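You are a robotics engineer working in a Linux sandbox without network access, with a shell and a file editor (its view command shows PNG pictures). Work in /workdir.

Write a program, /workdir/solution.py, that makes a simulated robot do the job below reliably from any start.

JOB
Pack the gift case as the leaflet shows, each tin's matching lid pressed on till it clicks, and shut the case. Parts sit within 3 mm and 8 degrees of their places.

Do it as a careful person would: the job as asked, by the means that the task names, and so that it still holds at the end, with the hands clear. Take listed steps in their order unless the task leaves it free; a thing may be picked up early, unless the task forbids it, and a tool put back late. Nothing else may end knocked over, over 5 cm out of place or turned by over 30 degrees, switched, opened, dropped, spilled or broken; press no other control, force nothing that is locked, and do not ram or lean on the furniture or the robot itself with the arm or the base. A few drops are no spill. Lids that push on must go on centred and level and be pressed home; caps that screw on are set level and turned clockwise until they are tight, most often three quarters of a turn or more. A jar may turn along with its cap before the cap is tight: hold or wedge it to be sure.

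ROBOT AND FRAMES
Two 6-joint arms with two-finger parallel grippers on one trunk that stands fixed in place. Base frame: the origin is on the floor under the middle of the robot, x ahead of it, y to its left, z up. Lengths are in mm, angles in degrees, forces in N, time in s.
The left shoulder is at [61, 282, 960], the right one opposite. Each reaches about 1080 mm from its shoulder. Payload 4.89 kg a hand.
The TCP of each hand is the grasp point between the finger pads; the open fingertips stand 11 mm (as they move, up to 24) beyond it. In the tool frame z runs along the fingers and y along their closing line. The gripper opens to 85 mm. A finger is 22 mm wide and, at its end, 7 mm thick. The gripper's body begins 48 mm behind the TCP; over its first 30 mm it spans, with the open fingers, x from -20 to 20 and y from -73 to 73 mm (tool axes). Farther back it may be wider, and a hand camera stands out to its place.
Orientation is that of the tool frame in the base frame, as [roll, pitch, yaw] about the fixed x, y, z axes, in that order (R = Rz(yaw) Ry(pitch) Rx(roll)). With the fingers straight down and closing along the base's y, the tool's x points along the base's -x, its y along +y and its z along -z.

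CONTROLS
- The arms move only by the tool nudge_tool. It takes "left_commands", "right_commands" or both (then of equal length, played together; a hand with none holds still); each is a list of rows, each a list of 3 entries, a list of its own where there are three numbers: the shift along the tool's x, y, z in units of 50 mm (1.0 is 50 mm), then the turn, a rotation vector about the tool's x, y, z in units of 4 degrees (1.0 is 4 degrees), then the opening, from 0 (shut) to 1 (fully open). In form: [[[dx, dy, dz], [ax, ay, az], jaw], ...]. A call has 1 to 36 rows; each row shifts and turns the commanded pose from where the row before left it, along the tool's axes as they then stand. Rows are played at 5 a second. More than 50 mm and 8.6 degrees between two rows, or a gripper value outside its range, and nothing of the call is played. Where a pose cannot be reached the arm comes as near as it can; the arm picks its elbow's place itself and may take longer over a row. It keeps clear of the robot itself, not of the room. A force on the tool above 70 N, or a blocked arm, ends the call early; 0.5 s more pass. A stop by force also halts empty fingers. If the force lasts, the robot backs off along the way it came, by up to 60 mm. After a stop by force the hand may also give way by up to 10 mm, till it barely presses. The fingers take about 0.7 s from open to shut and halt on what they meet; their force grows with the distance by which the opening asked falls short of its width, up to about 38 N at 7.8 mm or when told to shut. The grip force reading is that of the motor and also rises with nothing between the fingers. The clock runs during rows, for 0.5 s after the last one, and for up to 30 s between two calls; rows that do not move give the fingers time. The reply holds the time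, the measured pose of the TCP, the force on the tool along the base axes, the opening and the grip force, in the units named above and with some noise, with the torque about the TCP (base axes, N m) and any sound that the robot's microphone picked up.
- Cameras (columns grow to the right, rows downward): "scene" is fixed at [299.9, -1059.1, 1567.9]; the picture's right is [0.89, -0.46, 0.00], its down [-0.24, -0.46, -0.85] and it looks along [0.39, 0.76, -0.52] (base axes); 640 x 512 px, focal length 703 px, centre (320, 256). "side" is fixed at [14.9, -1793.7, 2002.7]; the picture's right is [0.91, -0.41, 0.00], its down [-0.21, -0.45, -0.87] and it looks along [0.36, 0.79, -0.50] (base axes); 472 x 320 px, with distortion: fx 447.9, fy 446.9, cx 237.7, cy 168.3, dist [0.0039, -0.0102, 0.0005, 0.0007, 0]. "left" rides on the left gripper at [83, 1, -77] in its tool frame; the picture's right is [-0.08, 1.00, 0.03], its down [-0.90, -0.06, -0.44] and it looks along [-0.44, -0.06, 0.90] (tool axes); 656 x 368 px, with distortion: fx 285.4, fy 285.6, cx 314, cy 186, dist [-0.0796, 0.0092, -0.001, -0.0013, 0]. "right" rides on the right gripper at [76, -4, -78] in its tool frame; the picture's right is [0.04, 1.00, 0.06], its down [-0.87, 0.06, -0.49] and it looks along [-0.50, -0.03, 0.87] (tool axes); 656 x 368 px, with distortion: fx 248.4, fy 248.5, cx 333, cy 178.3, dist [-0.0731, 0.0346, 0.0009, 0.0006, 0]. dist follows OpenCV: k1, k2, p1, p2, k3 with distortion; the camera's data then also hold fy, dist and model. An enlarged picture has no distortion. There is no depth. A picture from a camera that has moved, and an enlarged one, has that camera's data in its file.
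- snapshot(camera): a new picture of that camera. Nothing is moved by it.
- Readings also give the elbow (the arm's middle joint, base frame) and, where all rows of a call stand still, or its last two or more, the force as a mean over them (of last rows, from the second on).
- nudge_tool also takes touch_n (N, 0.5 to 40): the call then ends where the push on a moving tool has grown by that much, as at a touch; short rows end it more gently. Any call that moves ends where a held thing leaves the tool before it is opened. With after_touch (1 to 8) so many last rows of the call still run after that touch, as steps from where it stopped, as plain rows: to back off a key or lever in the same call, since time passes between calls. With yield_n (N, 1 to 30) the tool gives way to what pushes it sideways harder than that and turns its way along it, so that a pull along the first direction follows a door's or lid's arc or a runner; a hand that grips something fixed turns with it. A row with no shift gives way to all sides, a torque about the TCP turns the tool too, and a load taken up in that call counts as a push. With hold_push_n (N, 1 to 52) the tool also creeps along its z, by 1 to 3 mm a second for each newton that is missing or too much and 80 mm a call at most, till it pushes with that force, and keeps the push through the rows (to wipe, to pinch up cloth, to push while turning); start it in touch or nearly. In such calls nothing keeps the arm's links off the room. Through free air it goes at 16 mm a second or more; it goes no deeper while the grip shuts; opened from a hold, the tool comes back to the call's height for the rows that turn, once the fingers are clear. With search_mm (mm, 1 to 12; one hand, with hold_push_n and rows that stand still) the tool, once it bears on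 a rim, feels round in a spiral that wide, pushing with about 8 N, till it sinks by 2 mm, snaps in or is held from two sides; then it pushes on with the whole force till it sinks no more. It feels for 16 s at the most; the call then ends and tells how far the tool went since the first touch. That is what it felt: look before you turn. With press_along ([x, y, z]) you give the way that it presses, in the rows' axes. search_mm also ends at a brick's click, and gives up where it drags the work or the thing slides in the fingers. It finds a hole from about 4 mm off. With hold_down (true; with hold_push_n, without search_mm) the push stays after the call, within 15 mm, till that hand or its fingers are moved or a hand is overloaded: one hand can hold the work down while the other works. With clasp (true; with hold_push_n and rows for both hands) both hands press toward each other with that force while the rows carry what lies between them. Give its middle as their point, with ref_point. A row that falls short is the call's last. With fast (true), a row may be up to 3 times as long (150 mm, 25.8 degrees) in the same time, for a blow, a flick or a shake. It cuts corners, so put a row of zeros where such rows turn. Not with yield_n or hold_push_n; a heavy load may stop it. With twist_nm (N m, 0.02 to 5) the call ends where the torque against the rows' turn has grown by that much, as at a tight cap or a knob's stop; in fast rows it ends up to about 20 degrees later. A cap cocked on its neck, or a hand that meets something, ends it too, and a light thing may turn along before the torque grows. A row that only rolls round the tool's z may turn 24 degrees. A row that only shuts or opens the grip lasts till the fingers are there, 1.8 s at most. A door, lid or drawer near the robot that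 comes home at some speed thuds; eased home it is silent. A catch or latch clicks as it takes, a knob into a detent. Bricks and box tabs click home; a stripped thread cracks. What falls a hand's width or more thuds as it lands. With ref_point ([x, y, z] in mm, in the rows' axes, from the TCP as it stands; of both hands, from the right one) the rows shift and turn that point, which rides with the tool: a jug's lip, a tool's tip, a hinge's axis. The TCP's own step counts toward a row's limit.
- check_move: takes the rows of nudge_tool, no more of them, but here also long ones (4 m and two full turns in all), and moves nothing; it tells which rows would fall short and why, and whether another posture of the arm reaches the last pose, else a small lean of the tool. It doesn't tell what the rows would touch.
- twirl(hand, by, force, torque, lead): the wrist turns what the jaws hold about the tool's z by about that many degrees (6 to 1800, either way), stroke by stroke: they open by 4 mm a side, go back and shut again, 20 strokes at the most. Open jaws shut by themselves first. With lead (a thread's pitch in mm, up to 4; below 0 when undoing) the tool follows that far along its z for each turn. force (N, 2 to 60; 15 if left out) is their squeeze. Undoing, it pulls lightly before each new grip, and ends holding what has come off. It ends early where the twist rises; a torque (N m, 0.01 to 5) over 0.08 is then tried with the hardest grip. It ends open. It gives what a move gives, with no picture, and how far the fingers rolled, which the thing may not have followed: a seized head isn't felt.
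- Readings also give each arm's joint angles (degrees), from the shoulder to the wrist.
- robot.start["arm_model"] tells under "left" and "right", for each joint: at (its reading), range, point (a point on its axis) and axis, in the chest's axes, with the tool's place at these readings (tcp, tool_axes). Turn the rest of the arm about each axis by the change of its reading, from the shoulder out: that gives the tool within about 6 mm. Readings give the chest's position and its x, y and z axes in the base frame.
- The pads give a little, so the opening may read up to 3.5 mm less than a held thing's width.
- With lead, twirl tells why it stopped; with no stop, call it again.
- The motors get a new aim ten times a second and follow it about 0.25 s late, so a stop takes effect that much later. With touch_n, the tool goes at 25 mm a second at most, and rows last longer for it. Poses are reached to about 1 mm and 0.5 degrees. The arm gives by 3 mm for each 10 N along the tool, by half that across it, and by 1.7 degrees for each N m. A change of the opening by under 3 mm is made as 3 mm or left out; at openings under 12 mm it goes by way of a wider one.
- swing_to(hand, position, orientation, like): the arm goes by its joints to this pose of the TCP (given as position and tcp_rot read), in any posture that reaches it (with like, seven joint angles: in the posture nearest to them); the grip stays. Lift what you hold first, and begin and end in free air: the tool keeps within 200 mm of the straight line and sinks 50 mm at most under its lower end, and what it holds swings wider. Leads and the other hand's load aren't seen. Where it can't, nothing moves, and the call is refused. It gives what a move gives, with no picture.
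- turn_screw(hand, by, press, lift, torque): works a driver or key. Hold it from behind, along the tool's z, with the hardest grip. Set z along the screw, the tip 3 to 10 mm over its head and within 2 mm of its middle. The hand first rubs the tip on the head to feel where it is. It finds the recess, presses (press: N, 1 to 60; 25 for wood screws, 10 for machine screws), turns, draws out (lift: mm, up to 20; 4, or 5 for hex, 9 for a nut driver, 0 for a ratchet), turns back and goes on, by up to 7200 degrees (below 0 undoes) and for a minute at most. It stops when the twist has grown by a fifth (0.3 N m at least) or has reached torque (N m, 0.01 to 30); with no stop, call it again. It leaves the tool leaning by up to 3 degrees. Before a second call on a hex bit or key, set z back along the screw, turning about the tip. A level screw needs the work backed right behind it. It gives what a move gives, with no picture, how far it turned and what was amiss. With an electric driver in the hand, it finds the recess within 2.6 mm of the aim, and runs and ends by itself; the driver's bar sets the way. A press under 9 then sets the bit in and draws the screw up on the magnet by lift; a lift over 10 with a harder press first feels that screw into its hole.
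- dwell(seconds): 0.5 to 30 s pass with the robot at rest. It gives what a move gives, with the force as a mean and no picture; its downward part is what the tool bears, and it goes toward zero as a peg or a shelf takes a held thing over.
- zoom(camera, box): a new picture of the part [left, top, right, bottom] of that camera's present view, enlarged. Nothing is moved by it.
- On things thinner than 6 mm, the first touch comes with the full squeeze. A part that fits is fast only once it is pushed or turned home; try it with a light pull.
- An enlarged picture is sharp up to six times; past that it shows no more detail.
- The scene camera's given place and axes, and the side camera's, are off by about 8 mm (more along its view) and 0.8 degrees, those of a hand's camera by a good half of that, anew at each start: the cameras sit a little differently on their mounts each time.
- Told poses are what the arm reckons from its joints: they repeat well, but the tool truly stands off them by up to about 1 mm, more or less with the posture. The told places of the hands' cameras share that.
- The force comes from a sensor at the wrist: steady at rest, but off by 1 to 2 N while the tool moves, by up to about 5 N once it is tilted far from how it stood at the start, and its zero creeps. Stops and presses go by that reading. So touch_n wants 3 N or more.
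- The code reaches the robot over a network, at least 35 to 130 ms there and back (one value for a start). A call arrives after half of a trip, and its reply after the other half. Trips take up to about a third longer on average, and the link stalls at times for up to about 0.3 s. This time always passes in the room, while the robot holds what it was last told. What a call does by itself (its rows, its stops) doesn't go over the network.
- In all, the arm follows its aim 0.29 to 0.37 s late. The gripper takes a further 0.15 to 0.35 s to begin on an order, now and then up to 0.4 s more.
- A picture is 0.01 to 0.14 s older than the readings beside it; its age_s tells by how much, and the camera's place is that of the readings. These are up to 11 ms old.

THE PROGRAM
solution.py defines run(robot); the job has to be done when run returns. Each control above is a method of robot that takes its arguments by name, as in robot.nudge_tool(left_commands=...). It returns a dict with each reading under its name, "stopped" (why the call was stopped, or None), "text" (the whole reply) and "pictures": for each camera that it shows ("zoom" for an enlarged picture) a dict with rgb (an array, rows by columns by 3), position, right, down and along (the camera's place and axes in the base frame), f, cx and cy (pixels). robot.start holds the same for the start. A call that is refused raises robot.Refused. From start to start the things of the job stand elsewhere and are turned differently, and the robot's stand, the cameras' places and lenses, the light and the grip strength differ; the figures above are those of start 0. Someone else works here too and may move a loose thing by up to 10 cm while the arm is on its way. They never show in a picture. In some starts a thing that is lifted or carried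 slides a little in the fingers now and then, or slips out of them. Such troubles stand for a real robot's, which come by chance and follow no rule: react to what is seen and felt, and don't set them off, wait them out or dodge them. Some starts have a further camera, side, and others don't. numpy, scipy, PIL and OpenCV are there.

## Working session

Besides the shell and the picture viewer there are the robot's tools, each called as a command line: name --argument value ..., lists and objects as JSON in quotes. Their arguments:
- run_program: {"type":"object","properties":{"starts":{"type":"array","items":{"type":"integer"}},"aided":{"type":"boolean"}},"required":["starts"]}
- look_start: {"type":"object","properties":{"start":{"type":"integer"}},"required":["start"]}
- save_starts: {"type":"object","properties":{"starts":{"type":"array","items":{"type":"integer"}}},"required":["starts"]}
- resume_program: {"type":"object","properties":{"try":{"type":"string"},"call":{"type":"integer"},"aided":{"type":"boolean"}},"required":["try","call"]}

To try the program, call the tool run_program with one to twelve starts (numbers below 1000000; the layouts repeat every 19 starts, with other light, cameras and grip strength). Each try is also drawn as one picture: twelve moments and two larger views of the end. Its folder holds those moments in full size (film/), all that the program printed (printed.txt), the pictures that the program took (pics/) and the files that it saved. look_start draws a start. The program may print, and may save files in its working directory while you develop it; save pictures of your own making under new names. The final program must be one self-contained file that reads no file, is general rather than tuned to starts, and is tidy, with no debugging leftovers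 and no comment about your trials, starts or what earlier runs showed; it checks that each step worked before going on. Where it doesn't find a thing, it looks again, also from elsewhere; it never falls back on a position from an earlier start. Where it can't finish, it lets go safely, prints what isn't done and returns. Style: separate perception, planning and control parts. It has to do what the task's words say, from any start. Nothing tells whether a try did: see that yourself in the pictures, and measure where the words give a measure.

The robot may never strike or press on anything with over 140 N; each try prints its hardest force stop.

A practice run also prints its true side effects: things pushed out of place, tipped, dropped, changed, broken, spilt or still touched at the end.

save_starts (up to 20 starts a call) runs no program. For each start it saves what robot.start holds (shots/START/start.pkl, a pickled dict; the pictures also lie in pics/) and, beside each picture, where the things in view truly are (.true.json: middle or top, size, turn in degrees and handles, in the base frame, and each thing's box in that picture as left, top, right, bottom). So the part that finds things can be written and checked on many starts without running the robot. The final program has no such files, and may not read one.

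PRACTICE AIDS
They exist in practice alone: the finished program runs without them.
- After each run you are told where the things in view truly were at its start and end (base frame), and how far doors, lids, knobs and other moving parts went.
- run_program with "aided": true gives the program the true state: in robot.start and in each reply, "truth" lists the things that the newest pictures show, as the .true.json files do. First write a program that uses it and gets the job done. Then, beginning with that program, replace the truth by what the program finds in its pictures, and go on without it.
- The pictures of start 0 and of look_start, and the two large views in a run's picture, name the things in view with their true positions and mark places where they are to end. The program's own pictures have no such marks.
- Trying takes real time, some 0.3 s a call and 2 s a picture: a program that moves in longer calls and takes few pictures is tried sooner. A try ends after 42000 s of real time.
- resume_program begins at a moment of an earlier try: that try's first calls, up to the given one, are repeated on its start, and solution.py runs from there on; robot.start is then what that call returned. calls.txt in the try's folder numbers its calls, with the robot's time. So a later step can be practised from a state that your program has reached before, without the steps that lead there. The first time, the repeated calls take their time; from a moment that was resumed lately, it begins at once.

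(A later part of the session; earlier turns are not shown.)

```bash
cd /workdir && cat src/a_base.py src/c_plan*.py
```

```text
"""Pack the five-teas gift case as its leaflet shows, and shut it.

The file has five parts: shared geometry, perception, planning, control and
the job itself. Lengths are in mm, angles in degrees, frames are 4x4 matrices.
"""
import itertools
from collections import Counter
from contextlib import contextmanager
from dataclasses import dataclass, replace

import cv2
import numpy as np
from scipy.spatial.transform import Rotation

# =============================================================================
# Geometry and the product's proportions
# =============================================================================

UP = np.array([0.0, 0.0, 1.0])
FINGERS_DOWN = np.diag([-1.0, 1.0, -1.0])
OVERTURN = np.diag([-1.0, 1.0, -1.0, 1.0])
FLIPS = (np.eye(4), OVERTURN)
ROUTE_MARGIN = 20.0
WORK_SPACE = ((420.0, 1200.0), (-850.0, 850.0), (690.0, 850.0))
BENCH_SIZE = np.array([698.0, 1197.0])
TROLLEY_SIZE = np.array([780.0, 900.0, 400.0])
# Where a hand waits while the other works, as x and y on its own side.
PARKING = (430.0, 570.0)

# Nominal sizes; the true ones are these times one scale, which is measured.
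# The case's frame lies in the middle of the insert's top, y toward the hinge.
CASE_SIZE = np.array([214.0, 194.0, 28.0])
COVER_DEPTH = 32.0
COVER_OPEN = 110.0
POCKETS = [(x, y) for y in (58.0, -8.0) for x in (-66.0, 0.0, 66.0)]
POCKET_RADIUS = 23.75
POCKET_DEPTH = 22.0
TIMER_POCKET = (72.0, -66.0)
TIMER_POCKET_RADIUS = 12.75
SLOT = (-30.0, -66.0)
SLOT_SIZE = (123.0, 35.0)
SLOT_DEPTH = 9.0
PART_SIZE = {"tin": (46.0, 46.0, 46.0), "lid": (51.2, 51.2, 12.0), "infuser": (46.0, 46.0, 44.0),
             "timer": (24.0, 24.0, 50.0), "scoop": (120.0, 32.0, 18.0)}
LID_PLATE = 2.0
LID_PLAY = 1.5
COLOURS = ("white", "blue", "yellow", "red", "green")


def unit(vector):
    return vector / np.maximum(np.linalg.norm(vector, axis=-1, keepdims=True), 1e-9)


def wrap(angle):
    return (angle + 180.0) % 360.0 - 180.0


def heading_of(vector):
    return np.degrees(np.arctan2(vector[..., 1], vector[..., 0]))


def angle_between(a, b):
    return np.degrees(np.arccos(np.clip(np.sum(unit(a) * unit(b), axis=-1), -1.0, 1.0)))


def turned(axes, angles):
    return Rotation.from_euler(axes, angles, degrees=True).as_matrix()


def frame(origin, rotation=np.eye(3)):
    origin = np.asarray(origin, float)
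    result = np.zeros(np.broadcast_shapes(origin.shape[:-1], rotation.shape[:-2]) + (4, 4))
    result[..., :3, :3], result[..., :3, 3], result[..., 3, 3] = rotation, origin, 1.0
    return result


def carry(pose, points):
    """Points given in a frame (or in each of many frames), in the base frame."""
    moved = np.asarray(points, float) @ np.swapaxes(pose[..., :3, :3], -1, -2)
    return moved + (pose[..., None, :3, 3] if np.ndim(points) > 1 else pose[..., :3, 3])


def apart(a, b):
    return np.linalg.norm(a[:3, 3] - b[:3, 3])


def shifted(pose, shift):
    return frame(pose[..., :3, 3] + shift, pose[..., :3, :3])


def stepped(pose, step):
    """A frame after a shift along, and a turn about, its own axes."""
    return pose @ frame(step[:3], Rotation.from_rotvec(step[3:6], degrees=True).as_matrix())


def tool_rotation(yaw, tilt, slope=0.0):
    """The tool's axes. Tilt is about the closing line; the fingers lean toward the heading yaw."""
    return turned("ZXY", np.stack(np.broadcast_arrays(yaw, slope, -tilt), -1)) @ FINGERS_DOWN


def tool_angles(pose):
    """Yaw, tilt and slope of a tool frame."""
    angles = Rotation.from_matrix(pose[..., :3, :3] @ FINGERS_DOWN).as_euler("ZXY", degrees=True)
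    return angles[..., 0], -angles[..., 2], angles[..., 1]


def fingertip(opening):
    """How far the fingertips stand beyond the TCP; they swing on 57 mm links."""
    return 24.3 - 57.15 * (1.0 - np.sqrt(1.0 - (opening / 114.3 - 0.1) ** 2))


@dataclass
class Solid:
    """A box, or a cylinder along its z, centred in its frame."""
    pose: np.ndarray
    size: np.ndarray
    is_round: bool = False

    def distance(self, points):
        local = (points - self.pose[:3, 3]) @ self.pose[:3, :3]
        excess = np.abs(local) - np.asarray(self.size) / 2
        if self.is_round:
            excess = excess[..., 1:]
            excess[..., 0] = np.hypot(local[..., 0], local[..., 1]) - self.size[0] / 2
        return np.linalg.norm(np.maximum(excess, 0.0), axis=-1) + np.minimum(excess.max(-1), 0.0)

    def passage(self, points, rays):
        """How far along the rays from the points they enter and leave this solid."""
        half = np.asarray(self.size) / 2
        start = (points - self.pose[:3, 3]) @ self.pose[:3, :3]
        ray = rays @ self.pose[:3, :3] + 1e-9
        bounds = np.sort([(-half - start) / ray, (half - start) / ray], axis=0)
        enter, leave = bounds[0].max(-1), bounds[1].min(-1)
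        if self.is_round:
            span = np.sum(ray[..., :2] ** 2, -1)
            middle = -np.sum(start[..., :2] * ray[..., :2], -1) / span
            outside = (np.sum(start[..., :2] ** 2, -1) - half[0] ** 2) / span
            chord = np.sqrt(np.maximum(middle ** 2 - outside, 0.0))
            enter, leave = np.maximum(enter, middle - chord), np.minimum(leave, middle + chord)
        return enter, leave

    def hides(self, points, eye):
        """Which of the points have this solid between them and the eye."""
        enter, leave = self.passage(points, eye - points)
        return np.maximum(enter, 0.005) < np.minimum(leave, 1.0)

    def height_over(self, points):
        """How high this solid reaches straight above each point."""
        enter, leave = self.passage(points, UP)
        return np.where(enter < leave, leave, 0.0)


@dataclass(eq=False)
class Part:
    """One loose part. Its frame is in its middle, z up as it is to be packed."""
    kind: str
    colour: str
    scale: float
    pocket: tuple = None
    pose: np.ndarray = None
    packed: bool = False

    def __str__(self):
        return f"{self.colour} {self.kind}"

    @property
    def size(self):
        return np.array(PART_SIZE[self.kind]) * self.scale

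    @property
    def is_round(self):
        return self.kind != "scoop"

    def solid(self):
        return Solid(self.pose, self.size, self.is_round)

    def half_height(self, rotation):
        """How far the part reaches below its middle when it is turned so."""
        upward = np.abs(rotation[..., 2, :3])
        if self.is_round:
            level = np.hypot(upward[..., 0], upward[..., 1])
            return (level * self.size[0] + upward[..., 2] * self.size[2]) / 2
        return upward @ self.size / 2


@dataclass
class Case:
    """The gift case; its hinged lid is called the cover here."""
    pose: np.ndarray
    scale: float
    cover_angle: float = COVER_OPEN

    @property
    def top(self):
        return self.pose[2, 3]

    @property
    def table(self):
        return self.top - CASE_SIZE[2] * self.scale

    def at(self, x, y, z):
        """The frame at a nominal place of the case."""
        return self.pose @ frame(np.array([x, y, z]) * self.scale)

    def seat(self, part):
        """The frame that a part has once it is packed."""
        half = PART_SIZE[part.kind][2] / 2
        if part.kind == "lid":
            return self.at(*part.pocket, PART_SIZE["tin"][2] - POCKET_DEPTH + LID_PLATE - half)
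        return self.at(*part.pocket, half - (POCKET_DEPTH if part.is_round else SLOT_DEPTH))

    def seats(self, part):
        """Whether a part is where it belongs."""
        seat = self.seat(part)
        askew = 0.0 if part.is_round else abs(90.0 - angle_between(part.pose[:3, 0], seat[:3, 1]))
        is_near = apart(part.pose, seat) < 6.0 and abs(part.pose[2, 3] - seat[2, 3]) < 3.5
        return is_near and max(askew, angle_between(part.pose[:3, 2], UP)) < 6.0

    def hinge(self, angle):
        """The cover's frame: on the hinge, with the case's axes when it is shut."""
        return self.at(0.0, CASE_SIZE[1] / 2, 0.0) @ frame([0, 0, 0], turned("x", -angle))

    def body(self):
        return Solid(self.at(0.0, 0.0, -CASE_SIZE[2] / 2), CASE_SIZE * self.scale)

    def height_over(self, points):
        """How high the insert, with its hollows, reaches above points of the bench."""
        local = carry(np.linalg.inv(self.pose), points)[..., :2] / self.scale
        depth = SLOT_DEPTH * np.all(np.abs(local - SLOT) < np.array(SLOT_SIZE) / 2, axis=-1)
        for pocket, radius in zip([TIMER_POCKET, *POCKETS], [TIMER_POCKET_RADIUS] + [POCKET_RADIUS] * len(POCKETS)):
            depth += POCKET_DEPTH * (np.linalg.norm(local - pocket, axis=-1) < radius)
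        return self.body().height_over(points) - depth * self.scale

    def cover(self):
        size = np.array([*CASE_SIZE[:2], COVER_DEPTH]) * self.scale
        return Solid(self.hinge(self.cover_angle) @ frame(size * [0.0, -0.5, 0.5]), size)

    def walls(self):
        """The cover's sides; its top is a clear window."""
        cover = self.cover()
        return [Solid(cover.pose @ frame(cover.size * axis * side), cover.size * (1.0 - 0.98 * axis))
                for axis in np.eye(3)[:2] for side in (-0.49, 0.49)]


def slab(height):
    """All that lies under a height."""
    return Solid(frame([0.0, 0.0, height - 500.0]), np.array([6000.0, 6000.0, 1000.0]))


@dataclass
class Bench:
    """What is known of the bench and the things on it. top is a frame in the middle of its top."""
    case: Case
    sheet: Solid
    parts: list
    top: np.ndarray

    @property
    def region(self):
        corners = carry(self.top, rectangle(BENCH_SIZE, 0.0)[:, 0])[:, :2]
        return np.column_stack([corners.min(0) - 20.0, corners.max(0) + 20.0])

    def inset(self, points):
        """How far points lie inside the edge of the top."""
        return np.min(BENCH_SIZE / 2 - np.abs(carry(np.linalg.inv(self.top), points)[..., :2]), axis=-1)

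    @property
    def skyline(self):
        """The height that no part stands above; one that is lost may lie on top of those in the case."""
        packed = self.case.table + 54.0 * self.case.scale
        tops = [packed + part.size[2] if part.pose is None else part.pose[2, 3] + part.half_height(part.pose)
                for part in self.parts]
        return max(packed, *tops)

    def move_case(self, pose):
        self.case.pose = pose
        for part in self.parts:
            if part.packed:
                part.pose = self.case.seat(part)

    def floors(self):
        return [slab(self.case.table), self.case.body()]

    def uprights(self):
        """The tall things: the cover, the leaflet, and the trolley that stands at the bench's right end."""
        trolley = Solid(self.top @ frame([0.0, -(BENCH_SIZE[1] + TROLLEY_SIZE[1]) / 2, 0.0]), TROLLEY_SIZE)
        return [self.case.cover(), self.sheet, trolley]

    def surroundings(self):
        """What an arm in free air keeps its margin from."""
        return [slab(self.skyline + 6.0 - ROUTE_MARGIN), *self.uprights()]

    def others(self, part, with_mate=False):
        """The other parts; the mate is the one that shares the part's pocket."""
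        return [other.solid() for other in self.parts if other is not part and other.pose is not None
                and (with_mate or not other.packed or other.pocket != part.pocket)]

    def screens(self, part):
        """What may hide a part from sight."""
        return [self.case.body(), *self.case.walls(), self.sheet, *self.others(part)]

    def lift(self, part, pose):
        """How far a part has to rise from the pose to be carried."""
        return max(30.0, self.skyline + 9.0 - pose[2, 3] + part.half_height(pose))


# =============================================================================
# Planning
# =============================================================================

FULL_OPENING = 85.0
# The arm's links count as rows of balls, which go on into the caps that stand out behind the wrist's joints.
LINK_RADIUS, CAP_LENGTH = 46.0, 32.0


class ArmModel:
    """Reach and bulk of one arm, in the posture with the elbow up and the wrist down."""

    def __init__(self, model, chest, camera):
        points, axes = np.array(model["point"]) + chest, np.array(model["axis"])
        wrist = points[5] + axes[5] * ((points[6] - points[5]) @ axes[5])
        self.base = points[0]
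        self.upper = np.linalg.norm(np.cross(points[3] - points[1], axes[1]))
        self.fore = np.linalg.norm(np.cross(points[4] - points[3], axes[1]))
        self.offset = (wrist - self.base) @ axes[1]
        self.link = np.linalg.norm(wrist - points[5])
        self.hand = np.linalg.norm(np.array(model["tcp"]) + chest - wrist)
        self.camera = camera
        self.other_hand = np.array(PARKING) * [1.0, -np.sign(self.base[1])]

    def posture(self, poses):
        """For tool frames: whether they are in reach, the last joint's angle, and the ends of the links."""
        along = poses[:, :3, 2]
        wrist = poses[:, :3, 3] - self.hand * along
        spread = np.maximum(np.linalg.norm((wrist - self.base)[:, :2], axis=1), 150.0)
        heading = np.radians(heading_of(wrist - self.base)) - np.arcsin(self.offset / spread)
        ahead = np.stack([np.cos(heading), np.sin(heading), 0.0 * heading], -1)
        aside = np.cross(UP, ahead)
        link = unit(np.cross(along, aside))
        knuckle = wrist - self.link * link
        forearm_end = knuckle - self.offset * aside
        span = forearm_end - self.base
        stretch = np.linalg.norm(span, axis=1)
        foot = (stretch ** 2 + self.upper ** 2 - self.fore ** 2) / (2 * stretch)
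        rise = np.sqrt(np.maximum(self.upper ** 2 - foot ** 2, 0.0))
        elbow = self.base + unit(span) * foot[:, None] + np.cross(unit(span), aside) * rise[:, None]
        roll = np.degrees(np.arctan2(-np.sum(poses[:, :3, 1] * link, 1), -np.sum(poses[:, :3, 0] * link, 1)))
        in_reach = ((stretch < self.upper + self.fore - 7.0) & (np.sum(span * ahead, 1) > 220.0)
                    & (np.abs(roll) < 166.0) & (np.abs(np.sum(along * aside, 1)) < 0.92)
                    & (np.abs(heading) < 1.4) & (np.linalg.norm(wrist[:, :2] - self.other_hand, axis=1) > 340.0))
        ends = [(elbow, forearm_end), (forearm_end - CAP_LENGTH * aside, knuckle),
                (knuckle - CAP_LENGTH * link, wrist), (wrist - CAP_LENGTH * along, wrist + 72.0 * along)]
        return in_reach, roll, ends

    def hand_balls(self, opening):
        """Balls (x, y, z, radius) in the tool frame that stand for the hand and its camera."""
        inner, tip = opening / 2, fingertip(opening)
        finger = [(x, inner + y, tip - z, 0.0) for x in (-11.0, 0.0, 11.0)
                  for y, z in ((0, 0), (7, 0), (13, 6), (0, 18), (13, 20), (14, 34))]
        finger += [(x, inner + 5, tip - 45, 8.0) for x in (-13.0, 13.0)]
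        finger += [(0.0, inner + 18, tip - 46, 15.0), (0.0, 0.6 * inner + 37, tip - 67, 16.0),
                   (0.0, 0.22 * inner + 52, tip - 89, 16.0), (0.0, 20.0, -72.0, 24.0)]
        body = [(0.0, 0.0, -108.0, 43.0), (0.0, 0.0, -138.0, 44.0), (55.0, 0.0, -105.0, 14.0),
< truncated lines 364-488 >
...6, 1.5, 40.0)]
    found = []
    for tilt, (depth, cornering, cost), along in itertools.product(
            range(-60, 51, 5), depths, [0] if part.is_round else [0, -25, 25]):
        point = np.array([along, 0.0, part.size[2] / 2 - depth * GRIP_DEPTH[part.kind] * part.scale])
        found.append((cost + abs(tilt) + abs(along), tip_at(point, tool_rotation(0.0, tilt), part.size[1], cornering)))
    return sorted(found, key=lambda hold: hold[0])


def access(model, bench, part, poses, hold, gap=RELEASE_GAP, retreats=()):
    """The best way for the hand to and from a part in one of the poses, or None."""
    opening = part.size[1] + 2 * gap
    opened = model.hand_balls(opening)
    hand = np.unique(np.vstack([opened, model.hand_balls(part.size[1])]), axis=0)
    laden = np.vstack([hand, part_balls(part, hold, -4.0)])
    tools = poses @ hold
    for solids in (bench.floors(), bench.uprights()):
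        tools = tools[model.clearance(tools, hand, solids) > 0.8]
    for lean in [np.zeros(3), *retreats] if len(tools) else []:
        way = (UP + lean) * bench.lift(part, poses[0])
        path = np.concatenate([shifted(tools, way * share) for share in np.linspace(0.0, 1.0, 10) ** 1.5])

        def room(balls, solids):
            return model.clearance(path, balls, solids).reshape(-1, len(tools)).min(0)

        to_parts, to_uprights = room(laden, bench.others(part)), room(laden, bench.uprights())
        costs = (5.0 * np.maximum(9.0 - to_parts, 0.0) + 2.0 * np.maximum(18.0 - to_uprights, 0.0)
                 + 0.03 * np.abs(model.posture(tools)[1]) + 300.0 * np.abs(tools[:, 2, 1])
                 + 20.0 * np.linalg.norm(lean) + 4.0 * (8.0 - gap))
        costs[(to_parts < 1.0) | (to_uprights < 3.0)] = np.inf
        if lean.any():
            costs[(room(opened, [part.solid()]) < 3.0) | (room(hand, bench.floors()) < 0.8)] = np.inf
        if np.isfinite(costs.min()):
            return Access(costs.min(), tools[np.argmin(costs)], way, opening)
    return None


def takings(models, bench, part, roughly=False, by_foot=False):
    """The ways to take a part where it lies, best hold first. Roughly, the scoop may sit rolled in the fingers."""
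    slopes = [[0.0], [-7.0], [7.0], [-14.0], [14.0], [-20.0], [20.0]] if roughly and not part.is_round else [[0.0]]
    poses = (alike(part, part.pose)[:, None] @ frame([0, 0, 0], turned("x", slopes))).reshape(-1, 4, 4)
    retreats = RETREATS @ bench.case.pose[:3, :3].T
    for cost, hold in holds(part):
        hold = OVERTURN @ hold if by_foot else hold
        for side, model in models.items():
            pick = cheapest(access(model, bench, part, poses, hold, gap, retreats) for gap in (8.0, 3.5))
            if pick:
                yield Transfer(cost, side, pick, hold)


def plan_transfer(models, bench, part, ways, targets):
    """The best of the ways to take a part for bringing it to one of the targets, or None."""
    chosen = None
    for taking in ways:
        if chosen and taking.cost > chosen.cost - 30.0:
            break
        place = access(models[taking.side], bench, part, targets, taking.hold)
        if place:
            chosen = cheapest([chosen, replace(taking, cost=taking.cost + taking.pick.cost + place.cost, place=place)])
    return chosen


def free_spots(bench, part):
    """Roomy spots on the bench, those first that both arms reach with ease."""
    spots = carry(bench.top, lattice((*(BENCH_SIZE / 2 - 70.0), 0.0), 20.0) + 10.0 * UP)
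    solids = [bench.case.body(), *bench.uprights(), *bench.others(part)]
    room = np.min([solid.distance(spots + UP * rise) for rise in (0.0, 100.0, 200.0) for solid in solids], axis=0)
    room -= part.size[0] / 2
    costs = np.hypot(spots[:, 0] - 700.0, spots[:, 1]) + 5.0 * np.maximum(70.0 - room, 0.0)
    costs[room < 20.0] = np.inf
    for _ in range(12):
        if np.isfinite(costs.min()):
            spot = spots[np.argmin(costs)]
            costs[np.linalg.norm(spots - spot, axis=1) < 70.0] = np.inf
            yield spot[:2]


def resting(bench, part, spot, rotation=np.eye(3)):
    """The poses of a part that rests so on the bench, at all headings."""
    turns = turned("z", np.arange(0.0, 360.0, 15.0)[:, None]) @ rotation
    return frame([*spot, bench.case.table + part.half_height(rotation)], turns)


def plan_packing(models, bench, part):
    """The transfer that takes a part to its seat in one hold, or None."""
    return plan_transfer(models, bench, part, takings(models, bench, part), alike(part, bench.case.seat(part)))


def plan_relay(models, bench, part):
    """A transfer to a better spot on the bench, or None: upright if that can be, else after a first quarter turn."""
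    upward = part.pose[2, 2]
    quarter_turns = turned("y", [[90.0], [-90.0]])
    for upright in [True] * bool(upward > -0.3) + [False] * bool(upward < 0.9):
        ways = takings(models, bench, part, roughly=True, by_foot=not upright and upward < 0.0)
        for spot in free_spots(bench, part):
            ways, unused = itertools.tee(ways)
            standing = resting(bench, part, spot)
            lying = np.concatenate([resting(bench, part, spot, turn) for turn in quarter_turns])
            if part.kind == "lid":
                lying = shifted(lying, -0.6 * TIPPING * UP)
            first = plan_transfer(models, bench, part, unused, standing if upright else lying)
            if first and part.kind == "lid" and not upright:
                return first
            if first:
                then, moved = supposing(bench, part, first.place.tool @ np.linalg.inv(first.hold))
                targets = alike(part, bench.case.seat(part)) if upright else standing
                if plan_transfer(models, then, moved, takings(models, then, moved), targets):
                    return first
    return None


def plan_rest(model, bench, part, hold):
    """Where a held part is set down on the bench, upright if the hold allows, or None."""
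    for lean, spot in itertools.product((0.0, 90.0, -90.0, 180.0), free_spots(bench, part)):
        place = access(model, bench, part, shifted(resting(bench, part, spot, turned("y", lean)), 3.0 * UP), hold)
        if place:
            return place
    return None


def supposing(bench, part, pose):
    """The bench and the part as they would be with the part in that pose."""
    moved = replace(part, pose=pose)
    return replace(bench, parts=[moved if other is part else other for other in bench.parts]), moved


def tool_choices(least_tilt, most_tilt):
    yaw, tilt = (grid.ravel() for grid in np.meshgrid(np.arange(-180.0, 180.0, 10.0),
                                                      np.arange(least_tilt, most_tilt + 1.0, 5.0)))
    return yaw, tilt, tool_rotation(yaw, tilt)


def plan_look(model, bench, point, distance, heading, lean):
    """A tool frame that shows the point from a distance, leaning about so far toward the heading, or None."""
    yaw, tilt, rotations = tool_choices(-30.0, 35.0)
    tools = frame(point - rotations @ carry(model.camera, [0.0, -0.1 * distance, distance]), rotations)
    eyes = (tools @ model.camera)[:, :3, 3]
    hidden = np.mean([bench.case.cover().hides(eyes, point + shift) for shift in lattice((25, 25, 0), 25.0)], axis=0)
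    costs = np.abs(wrap(yaw - heading)) + 2.0 * np.abs(tilt - lean) + 150.0 * hidden
    costs[model.clearance(tools, model.hand_balls(FULL_OPENING), bench.surroundings()) < ROUTE_MARGIN + 5.0] = np.inf
    return tools[np.argmin(costs)] if np.isfinite(costs.min()) else None


@dataclass
class Stroke:
    """Tool frames for empty fingers: one in free air, the one where they set to work, and their way on from there."""
    cost: float
    side: str
    tools: np.ndarray


def plan_touch(models, bench, point, shifts, solids, present):
    """A stroke of shut fingertips through the point plus each shift, as upright as they can be, or None."""
    yaw, tilt, rotations = tool_choices(-45.0, 50.0)
    yaw, tilt = np.concatenate([yaw, yaw]), np.concatenate([tilt, 1.3 * tilt])
    rotations = np.concatenate([rotations, tool_rotation(yaw[:len(rotations)], 0.0, tilt[:len(rotations)])])
    tools = shifted(tip_at(point, rotations, 0.0, 12.0), np.array(shifts)[:, None])
    strokes = []
    for side, model in models.items():
        room = np.min([model.clearance(frames, model.hand_balls(0.0), solids) for frames in tools], axis=0)
        costs = (np.abs(tilt) + 0.1 * np.abs(wrap(yaw - tool_angles(present[side])[0]))
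                 + 0.02 * apart(present[side], tools[0, 0]) + 2.0 * np.maximum(15.0 - room, 0.0))
        costs[(room < 2.0) | ~model.posture(shifted(tools[1], -20.0 * UP))[0]] = np.inf
        strokes += [Stroke(costs.min(), side, tools[:, np.argmin(costs)])] * bool(np.isfinite(costs.min()))
    return cheapest(strokes)


def plan_drag(models, bench, part, present):
    """A stroke on the top of a part that no grip can get at, to draw it toward where one can; or None."""
    solids = [bench.case.body(), *bench.uprights(), *bench.others(part)]
    hull = carry(part.pose, part_hull(part))

    def is_takeable(shift):
        return any(takings(models, *supposing(bench, part, shifted(part.pose, shift)), by_foot=part.pose[2, 2] < -0.3))

    def room(direction):
        gaps = [solid.distance(hull + share * DRAG * direction).min() for solid in solids for share in (0.3, 0.6, 1.0)]
        return min(*gaps, bench.inset(hull + DRAG * direction).min() - 15.0)

    def merit(direction):
        return min(room(direction), 25.0) + 20.0 * direction @ bench.case.pose[:3, 1]

    directions = ring(1.0, 0.0, count=24).mean(1)
    if part.is_round and abs(part.pose[2, 2]) < 0.5:
        directions = directions[np.abs(directions @ part.pose[:3, 2]) > 0.98]
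    for direction in sorted(directions, key=merit, reverse=True) * (not is_takeable(0.0)):
        point = part.pose[:3, 3] + UP * part.half_height(part.pose) + 0.25 * part.size[1] * direction * part.is_round
        shifts = [UP * bench.lift(part, part.pose) + DRAG * direction, np.zeros(3), DRAG * direction]
        stroke = room(direction) > 1.0 and plan_touch(models, bench, point, shifts, [*bench.floors(), *solids], present)
        if stroke and any(is_takeable(strokes * DRAG * direction) for strokes in (1, 2)):
            return stroke
    return None


def plan_shutting(models, bench, approach):
    """A stroke of open fingers that come in from so far, astride the cover's edge, and lead it down; or None."""
    case = bench.case
    hinges = np.array([case.hinge(angle) for angle in np.arange(case.cover_angle + 4.5, 13.0, -3.0)])
    strokes = []
    for across, askew, facing, tilt, slope in itertools.product(
            (0.0, -45.0, 45.0, -80.0, 80.0), (0, -15, 15), (1, -1), range(-40, 41, 10), range(-24, 25, 8)):
        rotation = tool_rotation(heading_of(facing * case.pose[:3, 0]) + askew, tilt, slope)
        pad = [0.0, facing * FULL_OPENING / 2, fingertip(FULL_OPENING) - 18.0]
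        edge = carry(hinges, np.array([across, -CASE_SIZE[1], COVER_DEPTH]) * case.scale)
        way = np.vstack([edge[0] - approach * rotation[:, 2], edge, edge[-1] + 30.0 * UP])
        tools = frame(way - rotation @ pad, rotation)
        strokes += [Stroke(0.2 * abs(across) + abs(askew) + 0.5 * abs(tilt) + abs(slope), side, tools)
                    for side, model in models.items() if model.posture(tools)[0].all()]
    return next((stroke for stroke in sorted(strokes, key=lambda stroke: stroke.cost)
                 if leads_by_fingers(models[stroke.side], bench, stroke.tools)), None)


def leads_by_fingers(model, bench, tools):
    """Whether the hand comes in clear of the cover and then meets it with nothing but the fingers."""
    hand, pushed = model.hand_balls(FULL_OPENING), replace(bench.case)
    if (model.clearance(tools, hand, [bench.sheet, slab(bench.skyline)]).min() < 8.0
            or model.clearance(model.sweep(tools[0], tools[1], 8.0, 5.0), hand, [pushed.cover()]).min() < 6.0):
        return False
    for tool in tools[:, None]:
        for _ in range(12):
            pushed.cover_angle -= 0.5 * (model.clearance(tool, hand, [pushed.cover()])[0] < 0.0)
        if model.clearance(tool, hand[hand[:, 2] < fingertip(FULL_OPENING) - 50.0], [pushed.cover()])[0] < 6.0:
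            return False
    return True


def lowered(model, bench, part, balls, poses):
    """The tool frames of a carry, each as low as what lies under and beside the hand and its load allows."""
    if any(other.pose is None for other in bench.parts):
        return poses
    drops = np.arange(0.0, 120.0, 4.0)
    tried = shifted(poses[:, None], -drops[:, None] * UP).reshape(-1, 4, 4)
    under, beside = (model.clearance(tried, balls, solids).reshape(len(poses), -1)
                     for solids in ([*bench.floors(), *bench.others(part, True)], bench.uprights()))
    free = np.cumprod((under > CARRY_GAP) & (beside > np.minimum(0.8 * beside[:, :1], ROUTE_MARGIN)), axis=1).sum(1)
    drop = np.pad(drops[np.maximum(free - 1, 0)], 1, mode="edge")
    return shifted(poses, -np.min([drop[:-2], drop[1:-1], drop[2:]], axis=0)[:, None] * UP)


def plan_carry(model, bench, part, balls, start, hover, goal):
    """Tool frames on which a load goes out toward hover and on to the goal, or None.

    It goes round other parts rather than over them, and no higher than it must.
    """
    ways = [route(model, hover, goal, balls, bench.surroundings())]
    middle = model.sweep(hover, goal, 10.0, 3.0)
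    middle, aside = middle[len(middle) // 2], unit(np.cross(goal[:3, 3] - hover[:3, 3], UP))
    for offset in (-40.0, 40.0, -90.0, 90.0, -150.0, 150.0) if apart(hover, goal) > 100.0 else ():
        via = shifted(middle, aside * offset)
        if bench.inset(via[:3, 3]) > 80.0:
            ways.append(route(model, hover, goal, balls, bench.surroundings(), via))
    chosen, least = None, np.inf
    for way in filter(None, ways):
        corners = [start, hover, *way]
        poses = np.concatenate([model.sweep(a, b, 14.0, 6.0) for a, b in zip(corners, corners[1:])])
        poses = lowered(model, bench, part, balls, poses)
        steps = np.linalg.norm(np.diff(poses[:, :3, 3], axis=0), axis=1)
        cost = steps @ (poses[1:, 2, 3] - bench.case.table - 0.6 * part.size[2])
        if cost < least:
            chosen, least = poses, cost
    return chosen


def plan_rise(model, bench, tool, balls, load):
    """The shift that takes a hand from among the things up into free air, straight if that can be."""
    height = bench.skyline + 9.0 - np.min(carry(tool, balls[:, :3])[:, 2] - balls[:, 3])
    ways = (UP + [np.zeros(3), *RETREATS] @ bench.case.pose[:3, :3].T) * max(height, 0.0)

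    def room(way):
        path = shifted(tool, np.linspace(0.0, 1.0, 7)[:, None] * way)
        gaps = [model.clearance(path, balls, solids) for solids in (bench.uprights(), bench.others(load, True))]
        return sum(min(gap.min() + 1.0, gap[0], 3.0) for gap in np.maximum(gaps, -100.0))

    return max(ways, key=room)
```

```bash
cd /workdir && sed -n 50,120p src/c_plan.py; sed -n 1,60p src/c_plan2.py; cat src/d_control.py
```

```text
        """Balls (x, y, z, radius) in the tool frame that stand for the hand and its camera."""
        inner, tip = opening / 2, fingertip(opening)
        finger = [(x, inner + y, tip - z, 0.0) for x in (-11.0, 0.0, 11.0)
                  for y, z in ((0, 0), (7, 0), (13, 6), (0, 18), (13, 20), (14, 34))]
        finger += [(x, inner + 5, tip - 45, 8.0) for x in (-13.0, 13.0)]
        finger += [(0.0, inner + 18, tip - 46, 15.0), (0.0, 0.6 * inner + 37, tip - 67, 16.0),
                   (0.0, 0.22 * inner + 52, tip - 89, 16.0), (0.0, 20.0, -72.0, 24.0)]
        body = [(0.0, 0.0, -108.0, 43.0), (0.0, 0.0, -138.0, 44.0), (55.0, 0.0, -105.0, 14.0),
                (-44.0, 0.0, -82.0, 22.0), (-44.0, 0.0, -105.0, 22.0),
                (*carry(self.camera, [0.0, 0.0, -16.0]), 25.0)]
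        return np.vstack([finger, np.array(finger) * [1, -1, 1, 1], body])

    def clearance(self, poses, balls, solids):
        """The least gap between arm and solids for each tool frame; -inf where out of reach."""
        in_reach, _, ends = self.posture(poses)
        gaps = np.full(len(poses), -np.inf)
        links = [np.linspace(a[in_reach], b[in_reach], count, axis=1) for (a, b), count in zip(ends, (12, 6, 5, 4))]
        centres = np.concatenate([carry(poses[in_reach], balls[:, :3])] + links, axis=1)
        radii = np.full(centres.shape[1], LINK_RADIUS)
        radii[:len(balls)] = balls[:, 3]
        gaps[in_reach] = np.min([(solid.distance(centres) - radii).min(1) for solid in solids], axis=0)
        return gaps

    def sweep(self, start, end, step, turn):
        """Tool frames from start to end, turning the way round that the wrist allows."""
        ends = np.array([start, end])
        yaw, tilt, slope = tool_angles(ends)
        roll = self.posture(ends)[1]
        state = np.column_stack([ends[:, :3, 3], roll + wrap(yaw - roll), tilt, slope])
        change = state[1] - state[0]
        count = int(max(np.linalg.norm(change[:3]) / step, np.linalg.norm(change[3:]) / turn)) + 1
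        states = np.linspace(state[0], state[1], count + 1)[1:]
        return frame(states[:, :3], tool_rotation(*states[:, 3:].T))


def route(model, start, goal, balls, solids, via=None):
    """Waypoints from start to goal on which the arm keeps clear of the solids, or None."""
    ends = np.array([start, goal])
    end_gaps = np.nan_to_num(model.clearance(ends, balls, solids), neginf=0.0)

    def are_clear(poses):
        away = np.linalg.norm(poses[:, None, :3, 3] - ends[:, :3, 3], axis=2)
        margins = np.minimum((end_gaps - 2.0 + 0.1 * away).min(1), ROUTE_MARGIN)
        return model.clearance(poses, balls, solids) >= margins

    def is_free(a, b):
        return are_clear(model.sweep(a, b, 15.0, 5.0)).all()

    def length(waypoints):
        places = np.array([start, *waypoints])[:, :3, 3]
        return np.linalg.norm(np.diff(places, axis=0), axis=1).sum() + 2.0 * places[:, 2].max()

    if via is not None:
        return [via, goal] if is_free(start, via) and is_free(via, goal) else None
    if is_free(start, goal):
        return [goal]
    random = np.random.default_rng(0)
    direct = np.array([start, *model.sweep(start, goal, 30.0, 10.0)])
    for spread in (60.0, 130.0, 220.0, 330.0):
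        shifts = random.uniform([-1.2, -1.0, 0.0], [0.8, 1.0, 1.0], (80, 3)) * spread
        vias = shifted(random.choice(direct, 80), shifts)
        vias = vias[are_clear(vias)]
        outward = [via for via in vias if is_free(start, via)]
        inward = [via for via in vias if is_free(via, goal)]
        ways = [[a, goal] if np.array_equal(a, b) else [a, b, goal] for a in outward for b in inward]
        for way in sorted(ways, key=length)[:80]:
            if len(way) == 2 or is_free(way[0], way[1]):
                return way
    return None


# How far the fingertips reach down a part's side.
GRIP_DEPTH = {"tin": 19.0, "lid": 10.4, "infuser": 17.0, "timer": 21.0, "scoop": 7.6}
RELEASE_GAP = 3.0
CARRY_GAP = 11.0
DRAG, TIPPING = 50.0, 18.0
PAD_HALF_WIDTH = 11.0
# Ways to draw a part out where it cannot rise straight, as run over rise in the case's axes.
RETREATS = [(0.0, 0.7, 0.0), (0.7, 0.0, 0.0), (-0.7, 0.0, 0.0), (0.0, -0.7, 0.0), (0.0, 1.8, 0.0)]


@dataclass
class Access:
    """A tool frame at a part, the shift from there up into free air, and the opening on that way."""
    cost: float
    tool: np.ndarray
    way: np.ndarray
    opening: float

    @property
    def hover(self):
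        return shifted(self.tool, self.way)


@dataclass
class Transfer:
    """How an arm takes a part, with the tool's frame in the part's as the hold, and where it sets it down."""
    cost: float
    side: str
    pick: Access
    hold: np.ndarray
    place: Access = None


def cheapest(plans):
    return min((plan for plan in plans if plan), key=lambda plan: plan.cost, default=None)


def alike(part, pose, step=10.0):
    """The frames in which the part looks as it does in this one."""
    return pose @ frame([0, 0, 0], turned("z", np.arange(0.0, 360.0, step if part.is_round else 180.0)[:, None]))


def part_balls(part, hold, radius=0.0):
    """Balls round a held part, in the tool frame."""
    ends = (-part.size[2] / 2, part.size[2] / 2)
    rims = [ring(part.size[0] / 2, z, count=12) if part.is_round else rectangle(part.size, z, spacing=30.0)
            for z in ends] + [ring(0.0, z, count=1) for z in ends]
    return np.pad(carry(np.linalg.inv(hold), np.concatenate(rims)[:, 0]), ((0, 0), (0, 1)), constant_values=radius)


def tip_at(point, rotation, opening, cornering):
    """The tool frame with its fingertips' lowest part at the point: their edge, or in a tilt their corner."""
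    rise = rotation[..., 2, 0]
    across = -PAD_HALF_WIDTH * np.clip(rise * cornering, -1.0, 1.0)
    anchor = rotation[..., 0] * across[..., None] + rotation[..., 2] * fingertip(opening)
    anchor[..., 2] = rotation[..., 2, 2] * fingertip(opening) - PAD_HALF_WIDTH * np.abs(rise)
    return frame(point - anchor, rotation)


def holds(part):
# =============================================================================
# Control
# =============================================================================

TOUCH_FORCE, LEANING_FORCE = 6.0, 15.0
FULL_SQUEEZE = 8.5


class Trouble(Exception):
    """A step did not work out."""


class DeadEnd(Trouble):
    """There is no step to take as things lie."""


class Arm:
    """One arm with its hand and its camera. While it has a load, hold is the tool's frame in the load's."""

    def __init__(self, robot, side):
        self.robot, self.side, self.reading = robot, side, robot.start
        self.jaw = min(1.0, self.opening / FULL_OPENING)
        self.sounds = ""
        self.load = self.hold = None
        self.camera = HandCamera(robot.start["pictures"][side], self.pose)
        self.model = ArmModel(robot.start["arm_model"][side], np.array(robot.start["chest position"]), self.camera.told)

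    @property
    def pose(self):
        return frame(self.reading[self.side + "_position"], turned("xyz", self.reading[self.side + "_tcp_rot"]))

    @property
    def opening(self):
        return self.reading[self.side + "_opening"]

    @property
    def leans(self):
        return np.linalg.norm(self.reading[self.side + "_wrist_force"]) > LEANING_FORCE

    def balls(self):
        hand = self.model.hand_balls(self.opening)
        return np.vstack([hand, part_balls(self.load, self.hold)]) if self.load else hand

    def picture(self):
        return self.robot.snapshot(camera=self.side)["pictures"][self.side]

    def look(self):
        return self.camera.view(self.picture(), self.opening)

    def look_closely(self, point, reach):
        """An enlarged view of all that lies within reach of a point. Its colour cast is judged by the whole view."""
        whole = self.look()
        size = np.array(whole.rgb.shape[1::-1])
        half = size * min(reach * whole.pixels_per_mm(point) / size.min(), 0.49)
        middle = np.clip(whole.project(point), half, size - half)
        left, top, right, bottom = box = np.concatenate([middle - half, middle + half]).round().astype(int).tolist()
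        view = self.camera.view(self.robot.zoom(camera=self.side, box=box)["pictures"]["zoom"], self.opening)
        view.foam = whole.foam * view.rgb.mean((0, 1)) / whole.rgb[top:bottom, left:right].mean((0, 1))
        return view

    def play(self, poses, **options):
        """Go through the tool frames, one a row. Returns why the move was stopped, or None."""
        rows = []
        for before, after in zip([self.pose, *poses], poses):
            step = np.linalg.inv(before) @ after
            turn = Rotation.from_matrix(step[:3, :3]).as_rotvec(degrees=True)
            rows.append([(step[:3, 3] / 50.0).tolist(), (turn / 4.0).tolist(), self.jaw])
        for first in range(0, len(rows), 36):
            self.reading = self.robot.nudge_tool(**{self.side + "_commands": rows[first:first + 36]}, **options)
            self.sounds += str(self.reading.get("heard", ""))
            stopped = self.reading["stopped"]
            if self.load and ("left the tool" in str(stopped) or not self.grips(self.load)):
                self.load.pose, self.load = self.pose @ np.linalg.inv(self.hold), None
                raise Trouble("it slipped out of the fingers")
            if stopped:
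                return stopped
        return None

    def move(self, *waypoints):
        """Go along straight lines through the waypoints, with a soft start and end."""
        step = 20.0 if self.load else 34.0
        poses = [self.pose]
        for waypoint in waypoints:
            poses += list(self.model.sweep(poses[-1], waypoint, step, 6.0))
        poses[-1:] = self.model.sweep(poses[-2], poses[-1], step / 2, 3.0)
        poses[1:2] = self.model.sweep(poses[0], poses[1], step / 2, 3.0)
        if self.play(poses[1:] + poses[-1:]) or self.settle(poses[-1], 2.5) > 8.0:
            raise Trouble("the arm did not get where it was to go")

    def settle(self, pose, tolerance):
        """Make up for what the arm is off a pose, less the half millimetre that sticking joints overshoot."""
        for _ in range(3):
            miss = self.pose[:3, 3] - pose[:3, 3]
            aim = shifted(pose, 0.5 * miss / max(np.linalg.norm(miss), 1.0))
            poses = [*self.model.sweep(self.pose, aim, 15.0, 3.0), aim]
            if np.linalg.norm(miss) < tolerance or self.leans or self.play(poses):
                break
        return apart(self.pose, pose)

    def feel(self, pose, step=5.0):
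        """Go slowly toward a pose. Returns whether something was met on the way."""
        return bool(self.play([*self.model.sweep(self.pose, pose, step, 1.5), pose], touch_n=TOUCH_FORCE))

    def insert(self, pose, depth):
        """Lower the load toward a pose until it rests, lined up before the last depth of the way."""
        entry = shifted(pose, UP * (depth + 3.0))
        if not self.feel(entry):
            self.settle(entry, 0.45)
            self.feel(shifted(pose, -8.0 * UP), 2.5)

    def feel_round(self):
        """With the load on a rim, search for the hollow under a light push."""
        self.play([self.pose] * 2, hold_push_n=8.0, search_mm=3.0, press_along=(-self.pose[2, :3]).tolist())

    def push_down(self, force, shift=np.zeros(3)):
        """Bear down with a force, and keep it up over a shift."""
        poses = [self.pose] * 3 + list(self.model.sweep(self.pose, shifted(self.pose, shift), 3.0, 3.0))
        self.play(poses, hold_push_n=force, press_along=(-self.pose[2, :3]).tolist())

    def set_opening(self, width):
        if abs(width - self.jaw * FULL_OPENING) > 0.5:
            self.jaw = float(np.clip(width / FULL_OPENING, 0.0, 1.0))
            self.play([self.pose] * 2)

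    def grips(self, part):
        return -5.0 < self.opening - part.size[1] < 2.5

    def grip(self, part, hold):
        opened = self.opening
        self.set_opening(part.size[1] - FULL_SQUEEZE)
        if not self.grips(part):
            self.set_opening(opened)
            raise Trouble("the fingers did not get hold of it")
        self.load, self.hold = part, hold

    def release(self):
        part, self.load = self.load, None
        part.pose = self.pose @ np.linalg.inv(self.hold)
        self.set_opening(part.size[1] + 2 * RELEASE_GAP)
```

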